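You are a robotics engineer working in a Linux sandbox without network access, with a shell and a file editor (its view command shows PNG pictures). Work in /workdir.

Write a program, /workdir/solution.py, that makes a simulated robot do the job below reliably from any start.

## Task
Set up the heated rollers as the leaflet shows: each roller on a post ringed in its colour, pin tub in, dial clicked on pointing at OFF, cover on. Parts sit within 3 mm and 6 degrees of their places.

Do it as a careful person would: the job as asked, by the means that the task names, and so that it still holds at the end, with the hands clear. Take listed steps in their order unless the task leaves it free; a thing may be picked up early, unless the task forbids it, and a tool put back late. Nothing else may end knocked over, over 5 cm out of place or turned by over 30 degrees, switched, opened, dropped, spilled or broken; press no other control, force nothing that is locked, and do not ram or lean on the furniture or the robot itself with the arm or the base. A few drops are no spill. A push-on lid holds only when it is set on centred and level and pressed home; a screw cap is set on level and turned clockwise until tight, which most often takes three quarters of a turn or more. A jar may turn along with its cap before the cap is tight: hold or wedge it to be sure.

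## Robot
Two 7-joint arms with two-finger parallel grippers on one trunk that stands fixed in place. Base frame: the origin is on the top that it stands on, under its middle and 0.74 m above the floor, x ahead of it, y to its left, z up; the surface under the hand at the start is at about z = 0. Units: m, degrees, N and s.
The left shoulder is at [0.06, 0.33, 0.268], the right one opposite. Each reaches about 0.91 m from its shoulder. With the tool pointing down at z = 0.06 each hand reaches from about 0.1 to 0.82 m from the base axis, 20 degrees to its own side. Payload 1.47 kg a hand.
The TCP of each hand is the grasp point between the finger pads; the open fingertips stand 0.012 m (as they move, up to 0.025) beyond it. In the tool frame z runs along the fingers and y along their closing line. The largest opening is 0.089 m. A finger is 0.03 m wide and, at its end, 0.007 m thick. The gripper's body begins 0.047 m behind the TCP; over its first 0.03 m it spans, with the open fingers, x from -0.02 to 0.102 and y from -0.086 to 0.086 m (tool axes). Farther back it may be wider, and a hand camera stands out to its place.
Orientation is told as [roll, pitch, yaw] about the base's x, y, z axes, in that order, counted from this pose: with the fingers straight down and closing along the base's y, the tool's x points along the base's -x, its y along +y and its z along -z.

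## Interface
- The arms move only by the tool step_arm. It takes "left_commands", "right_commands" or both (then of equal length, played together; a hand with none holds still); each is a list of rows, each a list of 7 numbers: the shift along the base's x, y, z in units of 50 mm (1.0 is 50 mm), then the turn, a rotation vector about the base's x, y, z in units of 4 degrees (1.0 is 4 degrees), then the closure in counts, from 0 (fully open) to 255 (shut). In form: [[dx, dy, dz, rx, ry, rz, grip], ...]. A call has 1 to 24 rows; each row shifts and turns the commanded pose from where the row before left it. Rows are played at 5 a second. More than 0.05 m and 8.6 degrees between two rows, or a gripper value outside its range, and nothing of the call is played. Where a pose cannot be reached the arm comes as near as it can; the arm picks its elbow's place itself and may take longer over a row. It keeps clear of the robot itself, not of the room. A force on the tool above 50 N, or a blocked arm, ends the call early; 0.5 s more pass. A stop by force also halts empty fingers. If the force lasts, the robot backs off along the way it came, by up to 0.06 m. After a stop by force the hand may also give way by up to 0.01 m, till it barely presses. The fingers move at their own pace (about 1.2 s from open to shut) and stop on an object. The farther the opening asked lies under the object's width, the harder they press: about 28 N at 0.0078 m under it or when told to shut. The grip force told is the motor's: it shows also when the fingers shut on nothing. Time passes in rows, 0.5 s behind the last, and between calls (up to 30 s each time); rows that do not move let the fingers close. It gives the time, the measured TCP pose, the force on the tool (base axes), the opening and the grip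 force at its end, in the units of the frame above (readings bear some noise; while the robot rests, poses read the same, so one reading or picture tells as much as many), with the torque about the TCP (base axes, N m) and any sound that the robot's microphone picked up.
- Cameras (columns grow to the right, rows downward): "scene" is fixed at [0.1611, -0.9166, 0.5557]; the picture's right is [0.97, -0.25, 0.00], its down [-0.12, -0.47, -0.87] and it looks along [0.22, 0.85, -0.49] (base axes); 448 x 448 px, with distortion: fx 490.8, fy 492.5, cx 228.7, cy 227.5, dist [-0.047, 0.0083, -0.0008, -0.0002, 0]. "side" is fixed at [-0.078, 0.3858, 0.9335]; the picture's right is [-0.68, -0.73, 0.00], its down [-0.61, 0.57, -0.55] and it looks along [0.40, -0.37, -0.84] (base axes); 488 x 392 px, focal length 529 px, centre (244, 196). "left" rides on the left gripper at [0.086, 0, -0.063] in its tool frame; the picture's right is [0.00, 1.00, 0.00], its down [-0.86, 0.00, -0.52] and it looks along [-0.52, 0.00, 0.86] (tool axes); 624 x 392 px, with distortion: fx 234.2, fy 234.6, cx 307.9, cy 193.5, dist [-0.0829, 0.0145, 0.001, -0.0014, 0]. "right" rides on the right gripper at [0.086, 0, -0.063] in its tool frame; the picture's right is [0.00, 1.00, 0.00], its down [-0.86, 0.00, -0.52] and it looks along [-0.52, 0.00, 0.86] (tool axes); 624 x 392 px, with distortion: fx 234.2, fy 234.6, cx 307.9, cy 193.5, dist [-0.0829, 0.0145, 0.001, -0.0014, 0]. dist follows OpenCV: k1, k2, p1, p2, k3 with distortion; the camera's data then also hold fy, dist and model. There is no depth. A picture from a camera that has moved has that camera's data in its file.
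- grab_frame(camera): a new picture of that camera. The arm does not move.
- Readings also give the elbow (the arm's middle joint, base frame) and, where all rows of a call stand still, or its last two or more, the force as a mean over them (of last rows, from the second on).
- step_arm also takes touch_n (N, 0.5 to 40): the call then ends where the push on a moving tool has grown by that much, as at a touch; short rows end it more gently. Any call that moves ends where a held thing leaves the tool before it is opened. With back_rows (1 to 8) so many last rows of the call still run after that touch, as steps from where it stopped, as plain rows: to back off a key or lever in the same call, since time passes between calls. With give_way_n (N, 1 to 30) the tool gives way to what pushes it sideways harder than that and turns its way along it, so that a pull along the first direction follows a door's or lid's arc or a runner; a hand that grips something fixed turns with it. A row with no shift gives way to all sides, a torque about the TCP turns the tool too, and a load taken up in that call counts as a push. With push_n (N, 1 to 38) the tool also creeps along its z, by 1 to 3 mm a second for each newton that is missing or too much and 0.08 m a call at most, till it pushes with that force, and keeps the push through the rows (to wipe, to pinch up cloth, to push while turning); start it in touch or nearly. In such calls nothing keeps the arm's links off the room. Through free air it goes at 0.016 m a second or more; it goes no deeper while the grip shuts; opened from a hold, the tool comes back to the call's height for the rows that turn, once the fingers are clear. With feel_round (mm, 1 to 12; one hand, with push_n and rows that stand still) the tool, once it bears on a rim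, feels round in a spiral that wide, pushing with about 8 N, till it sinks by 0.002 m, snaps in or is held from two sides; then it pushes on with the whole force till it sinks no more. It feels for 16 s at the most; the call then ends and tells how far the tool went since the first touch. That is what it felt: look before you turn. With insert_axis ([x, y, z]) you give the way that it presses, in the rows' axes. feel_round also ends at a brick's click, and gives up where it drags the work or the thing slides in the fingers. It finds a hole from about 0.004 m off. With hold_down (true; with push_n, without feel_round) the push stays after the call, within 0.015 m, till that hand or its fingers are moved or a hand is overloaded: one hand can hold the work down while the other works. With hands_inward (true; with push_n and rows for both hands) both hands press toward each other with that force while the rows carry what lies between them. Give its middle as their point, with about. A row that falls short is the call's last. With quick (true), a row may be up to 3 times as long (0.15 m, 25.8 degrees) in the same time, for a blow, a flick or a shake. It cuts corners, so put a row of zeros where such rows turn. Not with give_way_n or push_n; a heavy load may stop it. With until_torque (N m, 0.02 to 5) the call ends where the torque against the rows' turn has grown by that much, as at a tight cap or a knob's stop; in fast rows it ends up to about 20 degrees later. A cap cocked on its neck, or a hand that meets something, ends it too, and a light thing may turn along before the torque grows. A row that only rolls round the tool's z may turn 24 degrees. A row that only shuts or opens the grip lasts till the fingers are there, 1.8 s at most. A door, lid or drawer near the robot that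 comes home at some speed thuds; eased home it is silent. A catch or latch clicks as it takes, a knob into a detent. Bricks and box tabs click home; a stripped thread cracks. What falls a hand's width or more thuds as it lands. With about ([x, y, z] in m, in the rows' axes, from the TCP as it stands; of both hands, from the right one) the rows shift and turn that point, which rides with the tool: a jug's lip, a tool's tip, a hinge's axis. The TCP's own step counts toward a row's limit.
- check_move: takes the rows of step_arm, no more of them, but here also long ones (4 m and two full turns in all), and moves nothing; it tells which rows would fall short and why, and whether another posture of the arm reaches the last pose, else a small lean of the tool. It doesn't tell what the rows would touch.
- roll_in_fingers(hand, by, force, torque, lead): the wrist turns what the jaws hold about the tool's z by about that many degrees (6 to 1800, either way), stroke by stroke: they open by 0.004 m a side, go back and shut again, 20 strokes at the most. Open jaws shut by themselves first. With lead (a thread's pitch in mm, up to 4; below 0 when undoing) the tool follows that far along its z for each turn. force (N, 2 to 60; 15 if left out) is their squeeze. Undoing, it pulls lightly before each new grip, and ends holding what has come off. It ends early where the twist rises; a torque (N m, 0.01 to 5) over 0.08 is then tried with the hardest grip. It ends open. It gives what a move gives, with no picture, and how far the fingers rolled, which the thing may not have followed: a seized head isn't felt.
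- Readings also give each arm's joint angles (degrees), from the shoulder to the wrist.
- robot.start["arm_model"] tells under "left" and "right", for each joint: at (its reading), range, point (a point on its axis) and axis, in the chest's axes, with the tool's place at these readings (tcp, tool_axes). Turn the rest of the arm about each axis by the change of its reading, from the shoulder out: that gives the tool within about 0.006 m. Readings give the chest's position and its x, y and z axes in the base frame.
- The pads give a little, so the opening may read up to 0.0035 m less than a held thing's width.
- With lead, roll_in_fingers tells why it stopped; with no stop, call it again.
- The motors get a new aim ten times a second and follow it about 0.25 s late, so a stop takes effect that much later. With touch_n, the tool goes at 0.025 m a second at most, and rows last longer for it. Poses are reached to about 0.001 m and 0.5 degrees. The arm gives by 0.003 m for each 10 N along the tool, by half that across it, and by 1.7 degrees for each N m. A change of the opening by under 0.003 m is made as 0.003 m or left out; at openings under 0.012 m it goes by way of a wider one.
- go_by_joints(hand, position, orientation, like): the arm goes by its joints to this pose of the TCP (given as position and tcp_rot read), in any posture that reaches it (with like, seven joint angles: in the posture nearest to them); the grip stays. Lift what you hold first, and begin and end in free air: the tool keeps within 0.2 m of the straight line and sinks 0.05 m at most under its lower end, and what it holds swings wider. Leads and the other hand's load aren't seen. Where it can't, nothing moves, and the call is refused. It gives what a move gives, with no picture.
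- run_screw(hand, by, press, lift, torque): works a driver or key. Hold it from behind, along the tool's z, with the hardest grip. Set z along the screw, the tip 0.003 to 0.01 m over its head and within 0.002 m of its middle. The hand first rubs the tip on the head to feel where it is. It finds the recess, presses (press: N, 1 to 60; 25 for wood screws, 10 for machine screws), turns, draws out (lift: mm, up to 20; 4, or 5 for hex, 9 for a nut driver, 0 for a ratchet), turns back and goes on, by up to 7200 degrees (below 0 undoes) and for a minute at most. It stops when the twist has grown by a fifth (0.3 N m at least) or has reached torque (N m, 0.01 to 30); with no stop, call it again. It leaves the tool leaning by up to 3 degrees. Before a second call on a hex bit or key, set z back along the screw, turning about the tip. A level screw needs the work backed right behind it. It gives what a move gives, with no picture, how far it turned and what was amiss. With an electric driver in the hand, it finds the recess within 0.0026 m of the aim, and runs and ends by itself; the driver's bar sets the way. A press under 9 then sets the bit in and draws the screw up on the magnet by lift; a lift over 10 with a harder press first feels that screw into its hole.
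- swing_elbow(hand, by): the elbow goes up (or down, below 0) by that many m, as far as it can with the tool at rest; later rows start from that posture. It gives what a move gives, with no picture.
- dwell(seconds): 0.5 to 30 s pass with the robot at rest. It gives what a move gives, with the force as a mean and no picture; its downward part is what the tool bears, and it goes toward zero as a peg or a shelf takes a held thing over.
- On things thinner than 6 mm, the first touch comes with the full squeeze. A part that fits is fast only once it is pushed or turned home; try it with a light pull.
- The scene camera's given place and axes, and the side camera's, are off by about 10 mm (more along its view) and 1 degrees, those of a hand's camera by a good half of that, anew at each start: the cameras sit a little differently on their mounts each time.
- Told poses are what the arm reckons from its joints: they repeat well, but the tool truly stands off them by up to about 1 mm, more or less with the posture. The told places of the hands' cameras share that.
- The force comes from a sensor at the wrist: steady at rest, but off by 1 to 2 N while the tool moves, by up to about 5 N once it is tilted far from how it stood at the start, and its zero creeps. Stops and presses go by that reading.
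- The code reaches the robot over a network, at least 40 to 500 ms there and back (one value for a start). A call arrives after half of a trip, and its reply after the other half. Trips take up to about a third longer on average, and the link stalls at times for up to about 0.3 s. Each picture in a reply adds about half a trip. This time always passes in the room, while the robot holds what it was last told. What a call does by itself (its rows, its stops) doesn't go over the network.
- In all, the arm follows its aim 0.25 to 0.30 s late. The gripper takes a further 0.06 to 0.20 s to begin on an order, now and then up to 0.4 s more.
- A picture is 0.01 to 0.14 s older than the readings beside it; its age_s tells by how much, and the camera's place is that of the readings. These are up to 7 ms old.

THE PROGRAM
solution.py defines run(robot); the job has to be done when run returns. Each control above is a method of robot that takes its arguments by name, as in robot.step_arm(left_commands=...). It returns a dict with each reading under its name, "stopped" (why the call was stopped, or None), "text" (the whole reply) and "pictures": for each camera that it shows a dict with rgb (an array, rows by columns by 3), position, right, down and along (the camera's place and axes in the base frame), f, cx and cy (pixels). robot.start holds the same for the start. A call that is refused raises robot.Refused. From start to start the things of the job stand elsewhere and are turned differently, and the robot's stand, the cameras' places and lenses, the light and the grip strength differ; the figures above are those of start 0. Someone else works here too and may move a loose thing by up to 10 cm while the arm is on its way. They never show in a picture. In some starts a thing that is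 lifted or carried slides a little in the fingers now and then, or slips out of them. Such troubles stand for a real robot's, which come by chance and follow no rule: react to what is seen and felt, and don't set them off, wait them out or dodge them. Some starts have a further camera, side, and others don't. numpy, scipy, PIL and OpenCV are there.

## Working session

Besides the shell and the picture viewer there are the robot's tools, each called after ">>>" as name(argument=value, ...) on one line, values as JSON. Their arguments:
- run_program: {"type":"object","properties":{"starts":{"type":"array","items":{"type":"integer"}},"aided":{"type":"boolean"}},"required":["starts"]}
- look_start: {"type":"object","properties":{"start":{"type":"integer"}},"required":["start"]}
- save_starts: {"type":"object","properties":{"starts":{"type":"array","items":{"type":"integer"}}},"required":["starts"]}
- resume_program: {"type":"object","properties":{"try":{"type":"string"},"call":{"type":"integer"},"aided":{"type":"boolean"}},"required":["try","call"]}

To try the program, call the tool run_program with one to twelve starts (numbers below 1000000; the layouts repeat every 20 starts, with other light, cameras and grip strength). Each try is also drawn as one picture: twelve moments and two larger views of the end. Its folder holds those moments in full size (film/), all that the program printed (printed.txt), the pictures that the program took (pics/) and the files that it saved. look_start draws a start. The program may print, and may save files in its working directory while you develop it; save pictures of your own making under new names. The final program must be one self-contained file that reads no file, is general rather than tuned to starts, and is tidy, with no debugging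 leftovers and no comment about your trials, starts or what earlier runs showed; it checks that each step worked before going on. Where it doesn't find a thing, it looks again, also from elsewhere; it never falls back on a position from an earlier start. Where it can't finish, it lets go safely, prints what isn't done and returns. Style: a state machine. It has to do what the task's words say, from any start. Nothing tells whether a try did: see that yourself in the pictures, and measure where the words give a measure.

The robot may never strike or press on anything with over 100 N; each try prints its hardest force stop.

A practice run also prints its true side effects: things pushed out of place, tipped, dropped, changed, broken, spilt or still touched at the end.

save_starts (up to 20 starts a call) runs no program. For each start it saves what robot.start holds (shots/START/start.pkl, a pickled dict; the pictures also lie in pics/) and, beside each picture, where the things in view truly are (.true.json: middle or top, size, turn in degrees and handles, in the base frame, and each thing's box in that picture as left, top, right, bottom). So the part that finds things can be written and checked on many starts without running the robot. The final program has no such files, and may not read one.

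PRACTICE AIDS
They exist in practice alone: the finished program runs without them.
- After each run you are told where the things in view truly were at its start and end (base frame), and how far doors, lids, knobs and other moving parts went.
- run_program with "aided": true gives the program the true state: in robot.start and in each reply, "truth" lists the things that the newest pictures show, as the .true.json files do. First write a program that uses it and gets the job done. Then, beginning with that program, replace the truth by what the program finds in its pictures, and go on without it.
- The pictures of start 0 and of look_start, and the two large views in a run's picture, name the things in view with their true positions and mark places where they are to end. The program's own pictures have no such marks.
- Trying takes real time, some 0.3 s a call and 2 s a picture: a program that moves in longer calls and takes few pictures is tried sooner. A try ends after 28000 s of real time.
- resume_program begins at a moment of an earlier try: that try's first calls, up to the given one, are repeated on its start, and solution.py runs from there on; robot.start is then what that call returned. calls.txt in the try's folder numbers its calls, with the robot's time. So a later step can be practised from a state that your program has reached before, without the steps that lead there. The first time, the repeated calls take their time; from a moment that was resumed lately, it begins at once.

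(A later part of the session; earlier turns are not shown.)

```bash
cd /workdir/dev && cat src/60_arm.py src/70_world.py debug.py
```

```text
# ---------------------------------------------------------------- the arms

ROW_SHIFT, ROW_TURN, MOST_ROWS = 0.05, np.radians(4), 24
CAMERA_MOUNT = Pose((0.086, 0, -0.063), turn(Y_AXIS * np.radians(-31.1)) @ turn(UP * np.pi / 2))

# Balls that cover the hand, as x, y, z and radius in the tool frame, and the radii of those along the arm.
HAND_BALLS = np.array([[0, 0, -0.145, 0.05], [0, 0.035, -0.075, 0.045], [0, -0.035, -0.075, 0.045],
                       [0, 0.035, -0.01, 0.035], [0, -0.035, -0.01, 0.035], [0.087, 0, -0.065, 0.028],
                       [-0.045, 0, -0.11, 0.032]])
ARM_RADII = np.array([0.055, 0.065, 0.075, 0.06, 0.055, 0.052, 0.052, 0.052, 0.06, 0.05, 0.045])
MAST = [Cylinder(Pose(), 0.065, 0, 0.12), rod(0.12 * UP, np.array([-0.11, 0, 0.5]), 0.03),
        Cylinder(Pose(-0.05 * X_AXIS), 0.11, 0.5, 0.9)]

# The column under a shoulder as radii and heights; the space round it that its own arm and the other arm
# may refuse to enter; and the space that neither enters at all.
LEFT_COLUMN_FOOT = np.array([0.06, 0.33, 0])
COLUMN = [(0.064, 0, 0.012), (0.05, 0, 0.21), (0.07, 0.2, 0.33)]
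OWN_KEEP_OUT = [(0.082, 0, 0.11), (0.066, 0.11, 0.2), (0.07, 0.2, 0.33)]
OTHER_KEEP_OUT = [(0.082, 0, 0.17), (0.133, 0.17, 0.34)]
LEAST_KEEP_OUT = [(0.062, 0, 0.2), (0.07, 0.2, 0.33)]
UPPER_ARM, FOREARM, WRIST = slice(0, 3), slice(3, 6), slice(8, 11)


class Trouble(Exception):
    """A step did not work out."""


def is_flipped(posture):
    return bool(posture[5] < 0)


class Chain:
    """One arm's kinematics, for many postures at once."""

    def __init__(self, start, side):
        model = start["arm_model"][side]
        chest = Pose(start["chest position"], np.transpose(start["chest axes"]))
        self.given, self.limits = np.radians(model["at"]), np.radians(model["range"])
        self.points, self.axes = chest.at(model["point"]), unit(model["axis"]) @ chest.R.T
        self.tool = chest @ Pose(model["tcp"], Rotation.from_matrix(np.transpose(model["tool_axes"])).as_matrix())
        self.shoulder = self.points[0]

    def forward(self, q):
        """The tool's places and axes, and the joints' places and axes."""
        R, shift = np.tile(np.eye(3), (len(q), 1, 1)), np.zeros((len(q), 3))
        joints, axes = np.empty((2, len(q), 7, 3))
        for j, angle in enumerate((q - self.given).T[..., None, None]):
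            joints[:, j], axes[:, j] = R @ self.points[j] + shift, R @ self.axes[j]
            cross = np.cross(np.eye(3), self.axes[j])
            R = R @ (np.eye(3) + np.sin(angle) * cross + (1 - np.cos(angle)) * (cross @ cross))
            shift = joints[:, j] - R @ self.points[j]
        return R @ self.tool.p + shift, R @ self.tool.R, joints, axes

    def pose(self, q):
        p, R = self.forward(q[None])[:2]
        return Pose(p[0], R[0])

    def reach(self, q, p, R, rounds, held_joints=()):
        """The postures that the least joint motion takes from q to these tool poses, and which got there."""
        q = q.copy()
        for _ in range(rounds):
            place, axes_now, joints, axes = self.forward(q)
            spin = Rotation.from_matrix(R @ axes_now.transpose(0, 2, 1)).as_rotvec()
            error = np.c_[p - place, 0.3 * spin]
            J = np.concatenate([np.cross(axes, place[:, None] - joints), 0.3 * axes], 2)
            J[:, list(held_joints)] = 0
            step = (J @ np.linalg.solve(J.transpose(0, 2, 1) @ J + 1e-4 * np.eye(6), error[..., None]))[..., 0]
            q += step / np.maximum(1, np.abs(step).max(1, keepdims=True) / 0.5)
        return q, np.linalg.norm(error, axis=1) < 5e-4

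    def postures(self, p, R):
        """Several postures for each tool pose: which pose each belongs to, and the postures."""
        wrists = ((0, 70), (90, 40), (-90, 40), (180, -50))
        seeds = np.radians([[0, -10, swivel, 120, *wrist, 0] for swivel in (0, -30, 30, -60, 60) for wrist in wrists])
        owner = np.repeat(np.arange(len(p)), len(seeds))
        q, p, R = np.tile(seeds, (len(p), 1)), p[owner], R[owner]
        for _ in range(2):
            place, axes = self.forward(q)[:2]
            now, wanted = place - self.shoulder, p - 0.2 * R[:, :, 2] - self.shoulder
            q[:, 0] += self.axes[0, 2] * (np.arctan2(wanted[:, 1], wanted[:, 0]) - np.arctan2(now[:, 1], now[:, 0]))
        place, axes, _, joint_axes = self.forward(q)
        q[:, 6] = np.arctan2((np.cross(axes[:, :, 0], R[:, :, 0]) * joint_axes[:, 6]).sum(1),
                             (axes[:, :, 0] * R[:, :, 0]).sum(1))
        q, there = self.reach(q, p, R, 16, held_joints=[2])
        q[:, ::2] = (q[:, ::2] + np.pi) % (2 * np.pi) - np.pi
        there &= self.play(q) > 0
        return owner[there], q[there]

    def play(self, q):
        """How far the postures stay from the joints' limits, less a reserve."""
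        return np.minimum(q - self.limits[:, 0], self.limits[:, 1] - q).min(1) - np.radians(6)

    def strain(self, q):
        """A cost that is lowest with the elbow up and bent, the wrist unflipped and all joints far from their limits."""
        return (0.6 * np.abs(q[:, 2]) + 0.25 * np.abs(q[:, 4]) + 4 * np.maximum(0, 0.25 - self.play(q))
                + 1.5 * np.maximum(0, 0.35 - np.abs(q[:, 5])) + np.maximum(0, -q[:, 1] - 0.9)
                + 3 * np.maximum(0, 1.05 - q[:, 3]) + 1.3 * (q[:, 5] < 0))

    def balls(self, q, hand_balls=HAND_BALLS):
        """The middles of the balls along the arm and of those on the hand."""
        p, R, joints, axes = self.forward(q)
        upper_end, elbow, wrist = joints[:, 2], joints[:, 3], joints[:, 4]
        back = axes[:, 4] * np.sign(self.axes[4] @ (self.points[3] - self.points[4]))
        forearm = [wrist + back * length for length in (0.24, 0.18, 0.12, 0.06, 0)]
        arm = [0.35 * self.shoulder + 0.65 * upper_end, upper_end, elbow, (elbow + forearm[0]) / 2, *forearm,
               p - 0.247 * R[:, :, 2], p - 0.2 * R[:, :, 2]]
        return np.stack(arm, 1), p[:, None] + hand_balls[:, :3] @ R.transpose(0, 2, 1)

    def room(self, q, solids, hand_balls=None):
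        """The least gap from the arm to the solids and to itself; with hand_balls, the hand's gap counts too."""
        carried = HAND_BALLS if hand_balls is None else hand_balls
        arm, hand = self.balls(q, carried)

        def gap(first, first_radii, second, second_radii):
            apart = np.linalg.norm(first[:, :, None] - second[:, None], axis=-1)
            return (apart - first_radii[:, None] - second_radii).min((1, 2))

        gaps = [(distances(solids, arm, 0.14) - ARM_RADII).min(1),
                gap(hand, carried[:, 3], arm[:, :FOREARM.stop], ARM_RADII[:FOREARM.stop]),
                gap(arm[:, WRIST], ARM_RADII[WRIST], arm[:, UPPER_ARM], ARM_RADII[UPPER_ARM])]
        if hand_balls is not None:
            gaps.append((distances(solids, hand, 0.12) - carried[:, 3]).min(1))
        return np.min(gaps, 0)

    def follow(self, q, shift, solids):
        """The postures after a straight shift of the tool, and the least gap on the way (-1 where it fails)."""
        p, R = self.forward(q)[:2]
        gap = self.room(q, solids)
        for share in np.linspace(0, 1, int(np.abs(shift).max() / 0.04) + 2)[1:]:
            q, there = self.reach(q, p + share * shift, R, 4)
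            gap = np.minimum(gap, np.where(there & (self.play(q) > 0), self.room(q, solids), -1))
        return q, gap

    def is_clear(self, stops, solids, hand_balls):
        """Whether there is room on the way by the joints through these postures. It may be as tight as it is
        at the first and the last, but only near them."""
        way = np.concatenate([np.linspace(a, b, int(np.abs(b - a).max() / 0.06) + 3) for a, b in zip(stops, stops[1:])])
        gaps = self.room(way, solids, hand_balls)
        gain = 0.02 * np.r_[0, np.abs(np.diff(way, axis=0)).max(1).cumsum()]
        return (gaps > np.minimum(np.minimum(gaps[0] + gain, gaps[-1] + gain[-1] - gain) - 0.005, 0.012)).all()

    def stages(self, start, end, loaded):
        """Postures along the way by the joints, so close that the tool goes nearly straight between them
        and, with a load, tilts no more between them than at them."""
        way = np.linspace(start, end, 31)
        p, R = self.forward(way)[:2]
        tilts = np.degrees(np.arccos(np.clip(-R[:, 2, 2], -1, 1)))
        stray = np.linalg.norm(p[:, None] - np.linspace(p[0], p[-1], 30), axis=2).min(1).max()
        if loaded and tilts.max() > max(tilts[0], tilts[-1]) + 2:
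            middle = way[tilts.argmax()]
        elif stray > 0.15 or p[:, 2].min() < min(p[0, 2], p[-1, 2]) - 0.035:
            middle = max(way[[15, 10, 20]], key=lambda q: min(abs(q[5]), 0.3))
        else:
            return [end]
        return self.stages(start, middle, loaded) + self.stages(middle, end, loaded)

    def routes(self, start, end, solids, hand_balls):
        """Lists of postures that lead from start to end with room to spare, the shortest first."""
        def raised(share, wrist_from=None):
            q = start + share * (end - start)
            wrist = (0, np.radians(80), q[6]) if wrist_from is None else wrist_from[4:]
            return np.r_[q[0], np.radians([-12, 0, 112]), wrist]

        loaded = len(hand_balls) > len(HAND_BALLS)
        p, R = self.forward(np.array([start, end]))[:2]
        over_start, over_end = self.reach(np.array([start, end]), p + 0.08 * UP, R, 6)[0]
        usual = [[], [over_start], [over_end], [over_start, over_end],
                 [raised(0.5)], [raised(0)], [raised(1)], [raised(0), raised(1)], [raised(0, start)],
                 [raised(1, end)], [raised(0, start), raised(1, end)], [raised(0.5, start), raised(0.5, end)],
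                 [raised(0, start), raised(0, end), raised(1, end)]]
        shares = np.random.default_rng(0).uniform(-0.1, 1.1, (60, 7))
        others = start + shares * (end - start) - np.outer(np.linspace(0, 0.4, 60), np.eye(7)[1])
        for between in usual + [[q] for q in others] + [[over_start, *between, over_end] for between in usual[4:]]:
            stops = [start, *between, end]
            if (all(self.play(q[None]) > 0 for q in between) and not (loaded and len(set(map(is_flipped, stops))) > 1)
                    and self.is_clear(stops, solids, hand_balls)):
                yield [q for a, b in zip(stops, stops[1:]) for q in self.stages(a, b, loaded)]


class Arm:
    """One arm of the robot with its gripper and camera, and its newest readings."""

    def __init__(self, robot, side):
        self.robot, self.side = robot, side
        self.chain = Chain(robot.start, side)
        self.camera = None
        self.closure, self.heard, self.failures = 0, "", []
        self.read(robot.start)

    def read(self, reply):
        angles = reply[self.side + "_tcp_rot"]
        self.pose = Pose(reply[self.side + "_position"],
                         Rotation.from_euler("xyz", angles, degrees=True).as_matrix() @ TOOL_DOWN)
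        self.posture = np.radians(reply[self.side + "_joint angles"])
        self.opening = reply[self.side + "_gripper_width"]
        self.stopped = reply.get("stopped")
        self.heard += str(reply.get("heard", ""))

    def column(self, shape=COLUMN):
        return [Cylinder(Pose(self.chain.shoulder * (1, 1, 0)), *sizes) for sizes in shape]

    def links(self, margin=0):
        arm, hand = self.chain.balls(self.posture[None])
        radii = np.r_[ARM_RADII, HAND_BALLS[:, 3]] + margin
        return [Cylinder(Pose(middle), r, -r, r) for middle, r in zip(np.r_[arm[0], hand[0]], radii)]

    def shun(self, tool, posture=None):
        """Note that this tool pose has failed: from that posture, or else whatever the posture."""
        self.failures.append((tool, posture))

    def has_failed(self, tool, posture=None):
        return any((q is None or posture is not None and np.abs(q - posture).max() < 0.7)
                   and np.linalg.norm(tool.step_to(failed) / np.repeat([0.02, 0.4], 3)) < 1 for failed, q in self.failures)

    def row(self, step):
        return [*map(float, np.r_[step[:3] / ROW_SHIFT, step[3:] / ROW_TURN]), self.closure]

    def rows(self, goal, pace):
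        step = self.pose.step_to(goal)
        count = np.ceil(max(np.linalg.norm(step[:3]) / pace, np.linalg.norm(step[3:]) / np.radians(6), 1))
        count = int(min(count, MOST_ROWS))
        return [self.row(step / count)] * count

    def play(self, rows, **options):
        try:
            self.read(self.robot.step_arm(**{self.side + "_commands": rows}, **options))
        except self.robot.Refused as refusal:
            raise Trouble(f"a move was refused: {refusal}")

    def stay(self, count=1, **options):
        self.play([[0, 0, 0, 0, 0, 0, self.closure]] * count, **options)

    def can_move(self, *goals):
        """Whether the robot would take the tool through these poses."""
        rows = [self.row(start.step_to(end) / 4) for start, end in zip((self.pose,) + goals, goals) for _ in range(4)]
        return f"{self.side} hand would fall short" not in self.robot.check_move(**{self.side + "_commands": rows})

    def can_reach(self, tool):
        """Whether the robot knows any posture for this tool pose."""
        reply = self.robot.check_move(**{self.side + "_commands": [self.row(self.pose.step_to(tool))]})
        return "no clear posture" not in reply["text"]

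    def move(self, goal, pace=0.03):
        """Go straight through free air."""
        self.play(self.rows(goal, pace))
        if self.stopped or np.linalg.norm(self.pose.p - goal.p) > 0.008:
            raise Trouble(f"the {self.side} hand did not arrive ({self.stopped})")

    def move_through(self, *stops):
        for stop in stops:
            if np.linalg.norm(stop.p - self.pose.p) > 0.002:
                self.move(stop)

    def feel(self, goal, newtons, pace=0.004):
        """Go straight and slowly, till something is touched. Tells whether it was."""
        self.play(self.rows(goal, pace), touch_n=newtons)
        held_back = not self.stopped and np.linalg.norm(self.pose.p - goal.p) > 0.002
        if held_back:
            self.play([self.row(goal.step_to(self.pose))])
        return held_back or bool(self.stopped)

    def grip(self, opening):
        self.closure = int(np.clip(round(255 * (1 - opening / FULL_OPENING)), 0, 255))
        self.stay()

    def go(self, posture, tool):
        """One stretch by the joints. Tells whether the robot took it; if it is stopped, it backs off a little."""
        start = self.posture
        with warnings.catch_warnings():
            warnings.filterwarnings("ignore", "Gimbal lock")
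            angles = Rotation.from_matrix(tool.R @ TOOL_DOWN).as_euler("xyz", degrees=True)
        try:
            self.read(self.robot.go_by_joints(hand=self.side, position=tool.p.tolist(), orientation=angles.tolist(),
                                              like=np.degrees(posture).tolist()))
        except self.robot.Refused:
            return False
        if self.stopped:
            trouble, back = Trouble(f"the {self.side} arm was stopped on its way ({self.stopped})"), start - self.posture
            self.play(self.rows(self.chain.pose(self.posture + back / max(1, np.abs(back).max() / 0.3)), 0.02))
            raise trouble
        return True

    def swing(self, posture, tool, solids, hand_balls):
        """Go by the joints to a posture and its tool pose. Tells whether a way was open."""
        for _ in range(3):
            start = self.posture
            for route in islice(self.chain.routes(start, posture, solids, hand_balls), 8):
                if all(self.go(q, self.chain.pose(q)) for q in route[:-1]) and self.go(posture, tool):
                    return True
                if self.posture is not start:
                    break
            else:
                break
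        return False

    def swing_to_any(self, tools, solids, hand_balls=HAND_BALLS):
        """Go to the handiest of these tool poses. Tells whether one could be reached."""
        p, R = np.array([tool.p for tool in tools]), np.array([tool.R for tool in tools])
        owner, q = self.chain.postures(p, R)
        if not len(q):
            return False
        cost = self.chain.strain(q) + 0.3 * np.abs(q - self.posture).max(1) + 3 * (1 + R[owner, 2, 2])
        cost[self.chain.room(q, solids, hand_balls) < 0.02] = np.inf
        best = np.unique(cost.round(3), return_index=True)[1][:5]
        return any(self.swing(q[i], tools[owner[i]], solids, hand_balls) for i in best if cost[i] < np.inf)

    def look(self, solids=()):
        self.stay()
        picture = self.robot.grab_frame(camera=self.side)["pictures"][self.side]
        self.camera = self.camera or Camera(neutral_gain([picture]))
        return View(picture, self.camera, self.pose, self.opening, solids)


def view_poses(eye, target, headings):
    """Tool poses that put the camera at eye, looking at target, with the picture's top toward each heading."""
    along = unit(np.subtract(target, eye))
    poses = []
    for heading in headings:
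        right = unit(np.cross(along, [np.cos(heading), np.sin(heading), 0]))
        poses.append(Pose(eye, np.c_[right, np.cross(along, right), along]) @ CAMERA_MOUNT.inverse())
    return poses


# ---------------------------------------------------------------- what is known of the table

NEIGHBOURLY = 0.12


class Part:
    """A part at a pose. seat is its place on the heater if it sits there; sure tells that its top has been seen."""

    def __init__(self, kind, pose, seat=None, sure=True):
        self.kind, self.pose, self.seat, self.sure = kind, pose, seat, sure

    def solids(self):
        return self.kind.solids(self.pose)


class World:
    def __init__(self):
        self.heater, self.parts, self.dial_clicked = None, [], False
        self.furnishings, self.boards, self.spots = [], [], []

    def place_heater(self, pose):
        self.heater = Pose.flat(*pose.p[:2], np.arctan2(pose.R[1, 0], pose.R[0, 0]))
        for part in self.parts:
            if part.seat:
                part.pose = self.heater @ part.seat

    def part_solids(self, without=None):
        return [solid for part in self.parts if part is not without for solid in part.solids()]

    def solids(self, without=None):
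        return self.furnishings + heater_solids(self.heater) + self.part_solids(without)

    def screens(self, part):
        """What may hide the part from a camera: not the clear cover, nor a post within the part."""
        solids = self.furnishings + heater_solids(self.heater)
        solids += [solid for other in self.parts if other is not part and other.kind is not COVER for solid in other.solids()]
        return [solid for solid in solids if part.solids()[0].distance(solid.pose.p) > 0]

    def due_kinds(self):
        """The kinds that are still wanted for the leaflet's first unfinished step."""
        return next(filter(None, ([kind for kind in step if self.seat_goals(kind)] for step in STEPS)), [])

    def loose(self, kinds):
        parts = [part for part in self.parts if part.kind in kinds and not part.seat]
        return sorted(parts, key=lambda part: (kinds.index(part.kind), part.pose.tilt))

    def neighbours(self, parts):
        """The other loose parts close to these, the nearest first."""
        middles = np.array([part.solids()[0].pose.p for part in parts])
        gaps = {other: distances(other.solids(), middles, 0.2).min() for other in self.loose(KINDS) if other not in parts}
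        return [other for other in sorted(gaps, key=gaps.get) if gaps[other] < NEIGHBOURLY]

    def is_free(self, seat):
        return all(part.seat is not seat for part in self.parts)

    def seat_goals(self, kind):
        return [Part(kind, self.heater @ seat, seat) for seat in kind.seats if self.is_free(seat)]

    def spot_goals(self, part, lying, far_from=()):
        """The part on a few bare places with room for the hand: upright, or lying with its top toward the robot."""
        kind = part.kind
        room = distances(self.solids(part), self.spots + UP * 0.03, 0.11) - part.solids()[0].radius
        room *= distances([other.solids()[0] for other in far_from], self.spots, 1) > NEIGHBOURLY + kind.height / 2
        cost = np.linalg.norm(self.spots - (0.38, np.clip(part.pose.p[1], -0.25, 0.25), 0), axis=1) - 3 * room
        spots = []
        for i in np.argsort(cost):
            if room[i] > 0.015 and all(np.linalg.norm(self.spots[i] - spot) > 0.08 for spot in spots):
                spots.append(self.spots[i])
        if not lying:
            return [Part(kind, Pose(spot)) for spot in spots[:4]]
        return [Part(kind, Pose(spot + UP * kind.radius, turn(-Y_AXIS * np.pi / 2)) @ Pose(-UP * kind.height / 2))
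                for spot in spots[:4]]

    def is_seated(self, part, views):
        """Whether the views show this part sitting on its seat."""
        kind, screens = part.kind, self.screens(part)
        fit = Fit(part.pose, kind.seat_outlines, views, [0.002] * 3 + [0.002, 0.002, 0.02], screens, (5, 3, 2))
        marked = kind.find_mark(fit.pose, views, screens)
        off = part.pose.step_to(marked or fit.pose)
        log('seated?', kind.name, 'sup %.2f' % fit.support, fit.expected, kind.confirm(fit.pose, views, screens), off[:3] * 1000, np.degrees(off[3:]))
        return (fit.support > 0.5 and (part in self.parts or kind.confirm(fit.pose, views, screens)) and marked is not None
                and np.linalg.norm(off[:3]) < 0.003 and (len(kind.alike) == 24 or abs(off[5]) < np.radians(5)))

    def check_seats(self, views):
        """Go by the views as to what sits on the heater. Tells whether all is as it was thought to be."""
        before = {part.seat for part in self.parts}
        covered = not self.seat_goals(COVER)
        for kind in KINDS[3:] if covered else KINDS[:-1]:
            known = [part for part in self.parts if part.kind is kind and part.seat]
            for part in known + self.seat_goals(kind) * (kind is not DIAL or self.dial_clicked):
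                seated = self.is_seated(part, views)
                self.parts = [other for other in self.parts if other is not part] + [part] * bool(seated)
        return before - {None} == {part.seat for part in self.parts} - {None}

    def forget_loose(self):
        self.parts = [part for part in self.parts if part.seat]

    def find_loose(self, views):
        furnishings, boards, spots = find_furnishings(views, self.heater)
        if len(furnishings + boards) >= len(self.furnishings + self.boards):
            self.furnishings, self.boards, self.spots = furnishings, boards, spots
        fixed = self.furnishings + heater_solids(self.heater)
        for kind in KINDS:
            missing, others = len(self.seat_goals(kind)), self.part_solids()
            for pose in find_parts(kind, missing, views, self.heater, fixed, others) if missing else ():
                self.parts.append(Part(kind, pose, sure=kind.top_evidence(pose, views, fixed + others) > 1))
        log('FOUND', [(p.kind.name[:4], p.pose.p.round(3).tolist(), round(p.pose.tilt), p.sure) for p in self.parts if not p.seat])


import pickle, time, sys, traceback
_log=open('log.txt','w'); _n=[0]; _clock=[0.0]
np.set_printoptions(precision=4,suppress=True,linewidth=200)
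def log(*a):
    print('[%.0f]'%_clock[0],*a,file=_log,flush=True)
STATES=[n for n in list(vars(Job))[list(vars(Job)).index('clear_table_top'):] if not n.startswith('__') and n not in('let_go','finish')]
_look=Arm.look
def look(self,*a,**k):
    v=_look(self,*a,**k); _n[0]+=1
    pic=dict(rgb=v.rgb,position=v.told.p,right=v.told.R[:,0],down=v.told.R[:,1],along=v.told.R[:,2],f=v.focal[0],fy=v.focal[1],cx=v.centre[0],cy=v.centre[1],dist=v.dist)
    pickle.dump(dict(pic=pic,side=self.side,tool=(v.tool.p,v.tool.R),opening=v.opening,posture=self.posture,correction=v.camera.correction),open('w%03d.pkl'%_n[0],'wb'))
    log('LOOK',_n[0],self.side,sys._getframe(1).f_code.co_name); return v
Arm.look=look
class Spy:
    def __init__(s,r): s._r=r; s.start=r.start; s.Refused=r.Refused
    def __getattr__(s,name):
        f=getattr(s._r,name)
        def call(**k):
            try: r=f(**k)
            except s.Refused as e: log('REFUSED',name,k if name=='go_by_joints' else '',e); raise
            _clock[0]=r.get('clock',_clock[0])
            if 'truth' in r and name=='grab_frame': pickle.dump(r['truth'],open('t%03d.pkl'%(_n[0]+1),'wb'))
            side=k.get('hand') or ('left' if 'left_commands' in k else 'right')
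            if name=='check_move':
                if any('short' in x for x in r): log('check',r['text'][:300])
            elif name!='grab_frame':
                rows=k.get(side+'_commands',[]); o={a:b for a,b in k.items() if a not in(side+'_commands','hand','position','orientation','like')}
                extra={a:b for a,b in r.items() if not a.startswith(('left_','right_','chest','head')) and a not in('text','pictures','truth','clock','stopped','stops so far') and 'allow' not in a}
                if name=='go_by_joints': extra['like_off']=round(float(np.abs(np.array(k['like'])-r[side+'_joint angles']).max()),1)
                if name=='go_by_joints' or np.abs(np.array(rows)[:,:6]).max()>0 or o or extra or rows[0][6]!=getattr(Spy,'g',0):
                    log(' ',name[:4],side[0],len(rows),o or '',r[side+'_position'],r[side+'_tcp_rot'],'F',r[side+'_contact_force'],'w',r[side+'_gripper_width'],np.round(r[side+'_joint angles']).astype(int).tolist() if name=='go_by_joints' else '',r['stopped'] or '',extra or '')
                if rows: Spy.g=rows[0][6]
            return r
        return call
_run=run
def run(robot):
    try: _run(Spy(robot))
    except Exception: log(traceback.format_exc()); raise
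def dump(job,name):
    w=job.world; P=lambda p:p and (p.p,p.R); B=lambda b:(P(b.pose),b.half)
    S=lambda p:(_KINDS.index(p.kind),P(p.pose),p.kind.seats.index(p.seat) if p.seat else None,p.sure)
    pl=job.plan
    pickle.dump(dict(heater=P(w.heater),furn=[B(b) for b in w.furnishings],boards=[B(b) for b in w.boards],spots=w.spots,parts=[S(p) for p in w.parts],
      arms=[(a.posture,P(a.pose),a.opening) for a in job.arms],arm=job.arms.index(job.arm),holding=job.holding,
      plan=pl and dict(part=w.parts.index(pl.part) if pl.part in w.parts else None,arm=job.arms.index(pl.arm),hold=P(pl.hold),tool=P(pl.contact.tool),top=P(pl.contact.way[-1]),posture=pl.contact.posture,goal=S(pl.goal))),open(name+'.pkl','wb'))
_k=[0]; _KINDS=list(KINDS)
def _wrap(name):
    f=getattr(Job,name)
    def g(self):
        _k[0]+=1; dump(self,'s%03d'%_k[0]); log('STATE',name,'s%03d'%_k[0]); return f(self)
    g.__name__=name; setattr(Job,name,g)
for _name in STATES: _wrap(_name)
_T=[None]
NAMES={'pink roller':'pink hair','purple roller':'purple hair','teal roller':'teal hair','pin tub':'pin tub','dial':'heat dial','cover':'roller cover'}
def _truth():
    try: return pickle.load(open('t%03d.pkl'%_n[0],'rb'))
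    except Exception: return []
_mh=Job.measure_hold
def measure_hold(self):
    before=self.plan.hold; v=_mh(self); k=self.plan.part.kind
    T=[t for t in _truth() if NAMES[k.name] in t['name']]
    if T:
        a,b=[(v.tool@h.inverse()) for h in (before,self.plan.hold)]; ca,cb=a.at(UP*k.height/2),b.at(UP*k.height/2)
        t=min(T,key=lambda t:np.linalg.norm(t['centre']-ca)); ea,eb=(t['centre']-ca)@v.tool.R*1000,(t['centre']-cb)@v.tool.R*1000
        log('TRUEHOLD',k.name[:4],'before',ea.round(1),'after',eb.round(1),'tilt true',t['tilt'],'before %.0f after %.0f'%(a.tilt,b.tilt),'SLIDE' if np.linalg.norm(ea)>2.7 or abs(t['tilt']-a.tilt)>2.5 else '')
    return v
Job.measure_hold=measure_hold
_fin=Job.finish
def finish(self):
    _fin(self); T=[]
    for c in ('scene','left','right'):
        for t in self.arms[0].robot._r.grab_frame(camera=c).get('truth',[]):
            if t not in T: T.append(t)
    H=[t for t in T if t['name']=='roller heater']
    if not H: return
    h=Pose.flat(*H[0]['centre'][:2],np.radians(H[0]['yaw'])); out=[]
    if np.linalg.norm(h.p-self.world.heater.p)<0.003 and degrees_between(h.R[:,0],self.world.heater.R[:,0])<1: h=Pose(h.p,self.world.heater.R)
    for k in KINDS:
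        for seat in k.seats:
            c=(h@seat).at(UP*k.height/2); U=[t for t in T if NAMES[k.name] in t['name']]
            if not U: out.append(k.name+' unseen'); continue
            t=min(U,key=lambda t:np.linalg.norm(t['centre']-c)); d=np.linalg.norm(t['centre']-c)*1000; yaw=(t['yaw']-H[0]['yaw']+180)%360-180
            yaw={DIAL:yaw,COVER:(yaw+90)%180-90}.get(k,0)
            out.append('%s%s %.1f/%d/%d'%('BAD ' if d>3 or t['tilt']>5 or abs(yaw)>5 else '',k.name[:4],d,t['tilt'],yaw))
    log('END',' | '.join(out),'clicked',self.world.dial_clicked,'troubles',self.troubles)
Job.finish=finish
_choose=Job.choose
def choose(self):
    if _clock[0]>2100: log('TIMECAP'); return None
    return _choose(self)
Job.choose=choose

def log_plan(best):
    part=best.part
    log('PLAN', part.kind.name, part.pose.p, 'tilt %.0f' % part.pose.tilt, best.arm.side, 'phi %.0f' % (np.sign(best.hold.R[2, 0] + 1e-6) * degrees_between(-best.hold.axis, UP)), 'cost %.1f' % best.cost, 'seat' if best.goal.seat else (best.goal.pose.p, round(best.goal.pose.tilt)), 'STEEP' * bool(best.contact.steep), np.degrees(best.contact.posture).round())
_approach=Job.approach
def approach(self):
    log_plan(self.plan); return _approach(self)
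Job.approach=approach
```

```bash
cd /workdir/dev && cat src/00_head.py src/10_geometry.py src/20_gripper.py src/40_heater.py src/45_room.py
```

```text
import warnings
from contextlib import suppress
from functools import lru_cache, partial
from itertools import chain, islice

import cv2
import numpy as np
from scipy.ndimage import binary_dilation
from scipy.spatial.transform import Rotation

# ---------------------------------------------------------------- geometry

X_AXIS, Y_AXIS, UP = np.eye(3)


def unit(v):
    v = np.asarray(v, float)
    return v / np.maximum(np.linalg.norm(v, axis=-1, keepdims=True), 1e-12)


def turn(rotvec):
    return Rotation.from_rotvec(rotvec).as_matrix()


def turn_between(a, b):
    """The shortest rotation that takes the unit vector a to b."""
    axis = np.cross(a, b)
    angle = np.arctan2(np.linalg.norm(axis), a @ b)
    if np.linalg.norm(axis) < 1e-9:
        axis = np.cross(a, np.eye(3)[np.argmin(np.abs(a))])
    return turn(unit(axis) * angle)


def degrees_between(a, b):
    return float(np.degrees(np.arccos(np.clip(unit(a) @ unit(b), -1, 1))))


def circle(count):
    angle = (np.arange(count) + 0.5) * 2 * np.pi / count
    return np.c_[np.cos(angle), np.sin(angle), np.zeros(count)]


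def grid(*axes):
    return np.stack(np.meshgrid(*axes, indexing="ij"), -1).reshape(-1, len(axes))


class Pose:
    """A place p and axes R (as columns)."""

    def __init__(self, p=(0, 0, 0), R=np.eye(3)):
        self.p = np.array(p, float)
        self.R = np.array(R, float)

    @staticmethod
    def flat(x, y, yaw, z=0.0):
        return Pose((x, y, z), turn(UP * yaw))

    def __matmul__(self, other):
        return Pose(self.at(other.p), self.R @ other.R)

    def at(self, points):
        return np.asarray(points) @ self.R.T + self.p

    def local(self, points):
        return (np.asarray(points) - self.p) @ self.R

    def inverse(self):
        return Pose(-self.p @ self.R, self.R.T)

    def shifted(self, by):
        return Pose(self.p + by, self.R)

    def nudged(self, step):
        """Shifted by step[:3] and turned about its own place by step[3:]."""
        return Pose(self.p + step[:3], turn(step[3:6]) @ self.R)

    def step_to(self, other):
        return np.r_[other.p - self.p, Rotation.from_matrix(other.R @ self.R.T).as_rotvec()]

    @property
    def axis(self):
        return self.R[:, 2]

    @property
    def tilt(self):
        return degrees_between(self.axis, UP)


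def outside_distance(excess):
    """Signed distance of a box-like solid from the excess over each of its half sizes."""
    return np.linalg.norm(np.maximum(excess, 0), axis=-1) + np.minimum(excess.max(-1), 0)


class Box:
    def __init__(self, frame, low, high):
        self.half = (np.array(high) - low) / 2
        self.pose = frame @ Pose((np.array(high) + low) / 2)
        self.radius = np.linalg.norm(self.half)

    def distance(self, points):
        return outside_distance(np.abs(self.pose.local(points)) - self.half)

    def corners(self):
        return self.pose.at(grid(*[(-h, h) for h in self.half]))

    def skin(self, spacing):
        counts = np.ceil(2 * self.half / spacing).astype(int) + 1
        points = grid(*[np.linspace(-h, h, n) for h, n in zip(self.half, counts)])
        return self.pose.at(points[(np.abs(points) > self.half - 1e-9).any(1)])


class Cylinder:
    """Stands along its frame's z axis, from low to high."""

    def __init__(self, frame, radius, low, high):
        self.half = np.array([radius, (high - low) / 2])
        self.pose = frame @ Pose(UP * (high + low) / 2)
        self.radius = np.linalg.norm(self.half)

    def distance(self, points):
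        q = self.pose.local(points)
        return outside_distance(np.stack([np.hypot(q[..., 0], q[..., 1]), np.abs(q[..., 2])], -1) - self.half)

    def corners(self):
        rim = circle(20) * self.half[0]
        return self.pose.at(np.r_[rim - UP * self.half[1], rim + UP * self.half[1]])

    def skin(self, spacing):
        rim = circle(int(2 * np.pi * self.half[0] / spacing) + 4) * self.half[0]
        levels = np.linspace(-self.half[1], self.half[1], int(2 * self.half[1] / spacing) + 2)
        return self.pose.at(np.concatenate([rim + UP * z for z in levels] + [np.outer(levels[[0, -1]], UP)]))


def rod(start, end, radius):
    length = np.linalg.norm(end - start)
    return Cylinder(Pose(start, turn_between(UP, (end - start) / length)), radius, 0, length)


def distances(solids, points, far=0.05):
    """Each point's distance from the nearest solid; anything over far reads as far."""
    flat = points.reshape(-1, 3)
    nearest = np.full(len(flat), far, float)
    if len(flat):
        low, high = flat.min(0), flat.max(0)
        squares = (flat ** 2).sum(1)
        for solid in solids:
            centre, reach = solid.pose.p, solid.radius + far
            if np.linalg.norm(centre - np.clip(centre, low, high)) < reach:
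                near = np.flatnonzero(squares - 2 * flat @ centre < reach ** 2 - centre @ centre)
                nearest[near] = np.minimum(nearest[near], solid.distance(flat[near]))
    return nearest.reshape(points.shape[:-1])


def swept_gap(solids, points, way, too_near):
    """The points' least distance from the solids as they go from each of the way's shifts to the next."""
    least = np.inf
    for start, end in zip(way, way[1:]):
        gone, length = 0, np.linalg.norm(end - start)
        while gone <= length and least > too_near:
            gap = distances(solids, points + start + (end - start) * gone / max(length, 1e-6), 0.025).min()
            least, gone = min(least, gap), gone + max(gap, 0.006)
    return least


def solve_robust(misfit, start, prior, scale, rounds=4):
    """Gauss-Newton that ignores misfits far over scale; prior(x) gives misfits in standard deviations."""
    x = np.array(start, float)
    for _ in range(rounds):
        r, s = misfit(x), prior(x)
        steps = np.eye(len(x)) * 1e-5
        J = np.stack([misfit(x + d) - r for d in steps], 1) / 1e-5
        S = np.stack([prior(x + d) - s for d in steps], 1) / 1e-5
        w = 1 / (1 + (r / scale) ** 2) ** 2
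        x -= np.linalg.solve(J.T @ (J * w[:, None]) + S.T @ S, J.T @ (w * r) + S.T @ s)
    return x


# ---------------------------------------------------------------- the gripper's shape

FULL_OPENING = 0.089
TOOL_DOWN = np.diag([-1.0, 1.0, -1.0])
KNUCKLE_LENGTH = 0.055


def knuckle_angle(opening):
    return np.arcsin((opening / 2 - 0.009) / KNUCKLE_LENGTH)


def tip_reach(opening):
    """How far the fingertips stand beyond the TCP."""
    return KNUCKLE_LENGTH * np.cos(knuckle_angle(opening)) - 0.030


def link_bar(start, end, half_width, half_thickness):
    start, end = np.r_[0, start], np.r_[0, end]
    frame = Pose(start, turn_between(UP, unit(end - start)))
    low = np.array([-half_width, -half_thickness, -0.003])
    return Box(frame, low, -low + UP * np.linalg.norm(end - start))


def finger_solids(opening):
    """Both fingers with their links, in the tool frame."""
    y, tip = opening / 2, tip_reach(opening)
    swing = knuckle_angle(opening) + np.radians(40)
    hub = np.array([0.035, -0.091])
    bulge = hub + 0.047 * np.array([np.sin(swing), np.cos(swing)])
    inner, outer = np.array([y + 0.011, tip - 0.046]), np.array([y + 0.026, tip - 0.061])
    one = [Box(Pose(), (-0.016, y, tip - 0.040), (0.016, y + 0.007, tip)),
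           Box(Pose(), (-0.008, y + 0.007, tip - 0.045), (0.008, y + 0.0135, tip - 0.009)),
           link_bar(inner, (0.020, -0.076), 0.015, 0.008),
           link_bar(inner, outer, 0.007, 0.008),
           link_bar(outer, bulge, 0.006, 0.006),
           link_bar(bulge, hub, 0.006, 0.006)]
    other_side = Pose(R=turn(UP * np.pi))
    return one + [Box(other_side @ box.pose, -box.half, box.half) for box in one]


PALM_SOLIDS = [Box(Pose(), (-0.020, -0.038, -0.062), (0.020, 0.038, -0.047)),
               Box(Pose(), (-0.022, -0.052, -0.085), (0.022, 0.052, -0.062)),
               Box(Pose(), (-0.032, -0.052, -0.110), (0.032, 0.052, -0.085))]
WRIST_SOLIDS = [Cylinder(Pose(), 0.043, -0.180, -0.110),
                Box(Pose(), (-0.062, -0.016, -0.135), (-0.030, 0.016, -0.085)),
                Box(Pose(), (0.070, -0.014, -0.082), (0.104, 0.014, -0.047)),
                rod(np.array([0.086, 0, -0.068]), np.array([0.030, 0, -0.135]), 0.007)]


@lru_cache(maxsize=None)
def gripper_skin(opening_mm):
    """Points on the hand, in the tool frame."""
    fingers = finger_solids(opening_mm / 1000)
    tips = [box.skin(0.0055) for box in fingers[0:2] + fingers[6:8]]
    rest = [solid.skin(0.016) for solid in fingers[2:6] + fingers[8:] + PALM_SOLIDS + WRIST_SOLIDS]
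    points = np.concatenate(tips + rest)
    return points[distances(PALM_SOLIDS + WRIST_SOLIDS, points) > -0.002]


# ---------------------------------------------------------------- the heater

TABLE_LOW, TABLE_HIGH = np.array([-0.02, -0.9]), np.array([0.72, 0.9])
BOARD_TOP = 0.008

# The heater's frame lies on the table under its middle: x toward the controls, y toward the pink row.
BODY_HALF, BODY_TOP = np.array([0.1675, 0.1025]), 0.042
PLATE_MIDDLE, PLATE_HALF, PLATE_TOP = np.array([-0.0425, 0, 0]), np.array([0.115, 0.090]), 0.050
POST_TOP, POST_CHAMFER = 0.102, 0.0025
POST_RADIUS = {"pink": 0.012, "purple": 0.009, "teal": 0.006}
RING_RADIUS = {"pink": 0.022, "purple": 0.019, "teal": 0.0155}
POSTS = ([("pink", PLATE_MIDDLE + (0.070 * k, 0.056, 0)) for k in (-1, 0, 1)]
         + [("purple", PLATE_MIDDLE + (0.056 * k, -0.002, 0)) for k in (-1.5, -0.5, 0.5, 1.5)]
         + [("teal", PLATE_MIDDLE + (0.056 * k, -0.058, 0)) for k in (-1.5, -0.5, 0.5, 1.5)])
WELL, WELL_RADIUS, WELL_TOP = np.array([0.123, 0.052, 0]), 0.028, 0.054
SPINDLE, SPINDLE_TOP = np.array([0.123, -0.050, 0]), 0.052
OFF_DIRECTION = Y_AXIS


def heater_solids(pose):
    solids = [Box(pose, np.r_[-BODY_HALF, 0], np.r_[BODY_HALF, BODY_TOP]),
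              Box(pose @ Pose(PLATE_MIDDLE), np.r_[-PLATE_HALF, BODY_TOP], np.r_[PLATE_HALF, PLATE_TOP]),
              Cylinder(pose @ Pose(WELL), WELL_RADIUS, BODY_TOP, WELL_TOP),
              Cylinder(pose @ Pose(SPINDLE), 0.003, BODY_TOP, SPINDLE_TOP)]
    return solids + post_solids(pose)


def post_solids(pose, top=POST_TOP):
    return [Cylinder(pose @ Pose(place), POST_RADIUS[colour], PLATE_TOP, top) for colour, place in POSTS]


def heater_outlines(eye):
    outlines = []
    for colour, place in POSTS:
        outlines.append(disc_outline(place + UP * PLATE_TOP, RING_RADIUS[colour], colour))
        tip = disc_outline(place + UP * (POST_TOP - POST_CHAMFER), POST_RADIUS[colour], "white", 16)
        far = tip.outward @ (eye - place) < 0
        outlines.append(Outline(tip.points[far], tip.tangents[far], tip.outward[far], "white"))
    for i, sign in grid((0, 1), (-1, 1)):
        outward, half = np.eye(3)[i] * sign, np.eye(3)[1 - i] * PLATE_HALF[1 - i]
        middle = PLATE_MIDDLE + outward * PLATE_HALF[i]
        middle = middle + UP * (BODY_TOP if (eye - middle) @ outward > 0 else PLATE_TOP - 0.001)
        outlines.append(line_outline(middle - half, middle + half, outward, "dark", 24))
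    return outlines


class Chart:
    """A grid over the table on which views are laid out at some height."""

    def __init__(self, cell, low=TABLE_LOW, high=TABLE_HIGH):
        self.cell, self.low = cell, np.array(low, float)
        axes = [np.arange(a, b, cell) for a, b in zip(low, high)]
        self.shape = tuple(len(axis) for axis in axes)
        self.xy = grid(*axes)

    def lay(self, views, z, channel, best=False):
        """A channel's mean over the views that show each cell at height z, or its highest value."""
        points = np.c_[self.xy, np.full(len(self.xy), z)]
        seen = np.array([view.sees(points) for view in views])
        values = np.array([view.read(channel, points) for view in views]) * seen
        chart = values.max(0) if best else values.sum(0) / np.maximum(seen.sum(0), 1)
        return chart.reshape(self.shape).astype(np.float32)

    def well_seen(self, views, z):
        points = np.c_[self.xy, np.full(len(self.xy), z)]
        seen = np.uint8(np.sum([view.sees(points) for view in views], 0) >= 2).reshape(self.shape)
        width = int(0.1 / self.cell)
        return cv2.erode(seen, np.ones((width, width), np.uint8), borderValue=0)

    def outside(self, solids, z, margin=0.004):
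        points = np.c_[self.xy, np.full(len(self.xy), z)]
        return (distances(solids, points) > margin).reshape(self.shape).astype(np.float32)

    def read(self, chart, points):
        return sample(chart, ((points[..., :2] - self.low) / self.cell)[..., ::-1])

    def matches(self, terms, yaws, allowed=1):
        """Yields scores and flat poses for a pattern, the best first.
        terms are (chart, points in the thing's frame, weight)."""
        scores = np.zeros((len(yaws),) + self.shape, np.float32)
        for score, yaw in zip(scores, yaws):
            for chart, points, weight in terms:
                cells = np.round(points @ turn(UP * yaw).T / self.cell).astype(int)[:, :2]
                half = np.abs(cells).max()
                kernel = np.zeros((2 * half + 1, 2 * half + 1), np.float32)
                np.add.at(kernel, tuple((cells + half).T), weight / len(cells))
                score += cv2.filter2D(chart, -1, kernel, borderType=cv2.BORDER_CONSTANT)
        best, best_yaw = (scores.max(0) * allowed).ravel(), scores.argmax(0).ravel()
        while True:
            i = best.argmax()
            yield float(best[i]), Pose.flat(*self.xy[i], yaws[best_yaw[i]])
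            best[np.linalg.norm(self.xy - self.xy[i], axis=1) < 0.025] = 0

    def match(self, terms, yaws):
        return next(self.matches(terms, yaws))


def spot_heater(views):
    """The heater's rough pose from the pattern of its rings, or None."""
    chart = Chart(0.004)
    terms = []
    for colour, radius in RING_RADIUS.items():
        seen = chart.lay(views, PLATE_TOP, colour)
        rings = [place + circle(8) * radius * 0.7 for other, place in POSTS if other == colour]
        terms.append((cv2.GaussianBlur(seen, (0, 0), 0.8), np.concatenate(rings), 1 / 3))
    score, pose = chart.match(terms, np.radians(np.arange(0, 360, 3)))
    return pose if score > 0.3 else None


def fit_heater(pose, views, spread, solids=(), reaches=(6, 4, 2.5, 2)):
    return Fit(pose, heater_outlines, views, spread, post_solids(pose, POST_TOP - 0.006) + list(solids), reaches)


def calibrate(camera, views, pose):
    """Find how the camera sits on its mount from its views of the heater. Gives the heater's fit."""
    spread = np.r_[0.03, 0.03, 0.0003, 0.001, 0.001, 0.2, [0.006] * 3, [0.012] * 3] / 6
    state = np.r_[np.zeros(6), camera.correction]
    posts = post_solids(pose, POST_TOP - 0.006)
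    for reach in (14, 10, 7, 4, 2.5, 2):
        now = pose.nudged(state[:6])
        camera.correction = state[6:]
        edges = [Edges(view, now, heater_outlines(now.local(view.eye().p)), reach, posts) for view in views]
        state = solve_robust(
            lambda x: np.concatenate([e.misfit(pose.nudged(x[:6]), e.view.eye(x[6:])) for e in edges]),
            state, lambda x: x / spread, 0.6 * reach)
        posts = post_solids(pose.nudged(state[:6]), POST_TOP - 0.006)
    camera.correction, camera.calibrated = state[6:], True
    return fit_heater(pose.nudged(state[:6]), views, [1e-4] * 6, reaches=(2,))


# ---------------------------------------------------------------- what else stands on the table

TABLE = Box(Pose(), (-0.5, -1.2, -0.2), (1, 1.2, 0))
BACK_WALL = Box(Pose(), (0.69, -1.2, 0), (1, 1.2, 1.2))
ANY_PART = Box(Pose(), (0, -1, 0), (0.7, 1, 0.125))
ANY_CLUTTER = [Box(Pose(), (0, -1, 0), (0.7, 1, 0.16)), Box(Pose(), (0.57, -0.45, 0), (0.7, 0.45, 0.27))]

# Half sizes and heights: of the bins with the colour and height of the cloth in them, and of the boards.
BINS = [((0.145, 0.115), 0.090, "pink", 0.16), ((0.150, 0.080), 0.050, "blue", 0.09)]
BOARDS = [(0.140, 0.125), (0.115, 0.125)]

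# The leaflet's frame lies under the middle of its lower edge; the sheet leans back along x.
SHEET_HALF, SHEET_SLOPE = np.array([0.1485, 0.210]), np.radians(62)
SHEET = Pose(R=turn(-Y_AXIS * SHEET_SLOPE)) @ Pose((SHEET_HALF[0], 0, 0.002))
FLAT_SPREAD = np.array([0.01, 0.01, 1e-4, 1e-4, 1e-4, 0.05])


def border(half, out):
    """Points all round a rectangle, that far outside it."""
    return np.concatenate([edge.points for edge in rectangle_outlines(Pose(), np.add(half, out), None)])


def find_leaflet(views, chart, wood):
    foot = line_outline(-Y_AXIS * SHEET_HALF[1], Y_AXIS * SHEET_HALF[1], -X_AXIS, None, 40).points
    ends = grid((0.01, 0.02, 0.03, 0.04), (-1, 1), (0,))
    behind = np.r_[foot + 0.008 * X_AXIS, foot + 0.04 * X_AXIS, ends * (1, SHEET_HALF[1] - 0.008, 0)]
    paper = chart.lay(views, 0.03, "pale") * chart.outside([BACK_WALL], 0.03)
    terms = [(wood, foot - 0.008 * X_AXIS, 0.3), (wood, ends * (1, SHEET_HALF[1] + 0.008, 0), 0.2),
             (wood, behind, -0.5), (paper, np.r_[foot + 0.03 * X_AXIS, foot + 0.07 * X_AXIS], 0.5)]
    score, pose = chart.match(terms, np.radians(np.arange(-24, 25, 1.5)))
    if score < 0.6:
        return ANY_CLUTTER[1:]
    pose = Fit(pose, lambda eye: rectangle_outlines(SHEET, SHEET_HALF, "white"), views, FLAT_SPREAD).pose
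    return [Box(pose @ SHEET, np.r_[-SHEET_HALF, -0.02], np.r_[SHEET_HALF, 0]),
            Box(pose, (0.07, -SHEET_HALF[1], 0), (0.2, SHEET_HALF[1], 0.12))]


def find_bin(views, chart, wood, half, top, cloth, cloth_top):
    white = chart.lay(views, top, "white")
    inside = np.r_[border(half, -0.04), border(half, -0.06)]
    terms = [(white, border(half, -0.002), 1), (white, border(half, 0.008), -1), (wood, border(half, -0.008), -0.3),
             (wood, border(half, 0.008), 0.3), (chart.lay(views, top, cloth), inside, 0.4)]
    score, pose = chart.match(terms, np.radians(np.arange(-12, 13, 3)))
    if score < 0.3:
        return []
    pose = Fit(pose, lambda eye: rectangle_outlines(Pose(UP * top), half, "white"), views, FLAT_SPREAD).pose
    half = np.add(half, 0.002)
    return [Box(pose, np.r_[-half, 0], np.r_[half, top]), Box(pose, np.r_[0.03 - half, 0], np.r_[half - 0.03, cloth_top])]


def find_board(views, chart, wood, half, taken):
    grey = chart.lay(views, BOARD_TOP, "grey", best=True) * chart.outside(taken, 0.004) * (1 - wood)
    terms = [(grey, np.r_[border(half, -0.005), border(half, -0.03)], 0.7), (wood, border(half, 0.006), 0.3)]
    score, pose = chart.match(terms, np.radians(np.arange(-12, 13, 3)))
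    return [Box(pose, np.r_[np.negative(half), 0], np.r_[half, BOARD_TOP])] if score > 0.7 else []


def find_furnishings(views, heater):
    """The solids of the leaflet and the bins, those of the boards, and places where the table is bare."""
    chart = Chart(0.004)
    wood = chart.lay(views, 0, "wood", best=True)
    tall = find_leaflet(views, chart, wood)
    for sizes in BINS:
        tall += find_bin(views, chart, wood, *sizes)
    boards = []
    for half in BOARDS:
        boards += find_board(views, chart, wood, half, tall + boards + heater_solids(heater))
    places = grid(np.arange(0.12, 0.63, 0.03), np.arange(-0.57, 0.58, 0.03), [0.0])
    bare = chart.read(cv2.erode(cv2.medianBlur(wood, 5), np.ones((23, 23))), places) > 0.5
    on_board = distances(boards, places[:, None] + circle(8) * 0.045 + UP * 0.004).max(1) < 0
    return tall, boards, np.r_[places[bare], places[on_board] + UP * BOARD_TOP]
```

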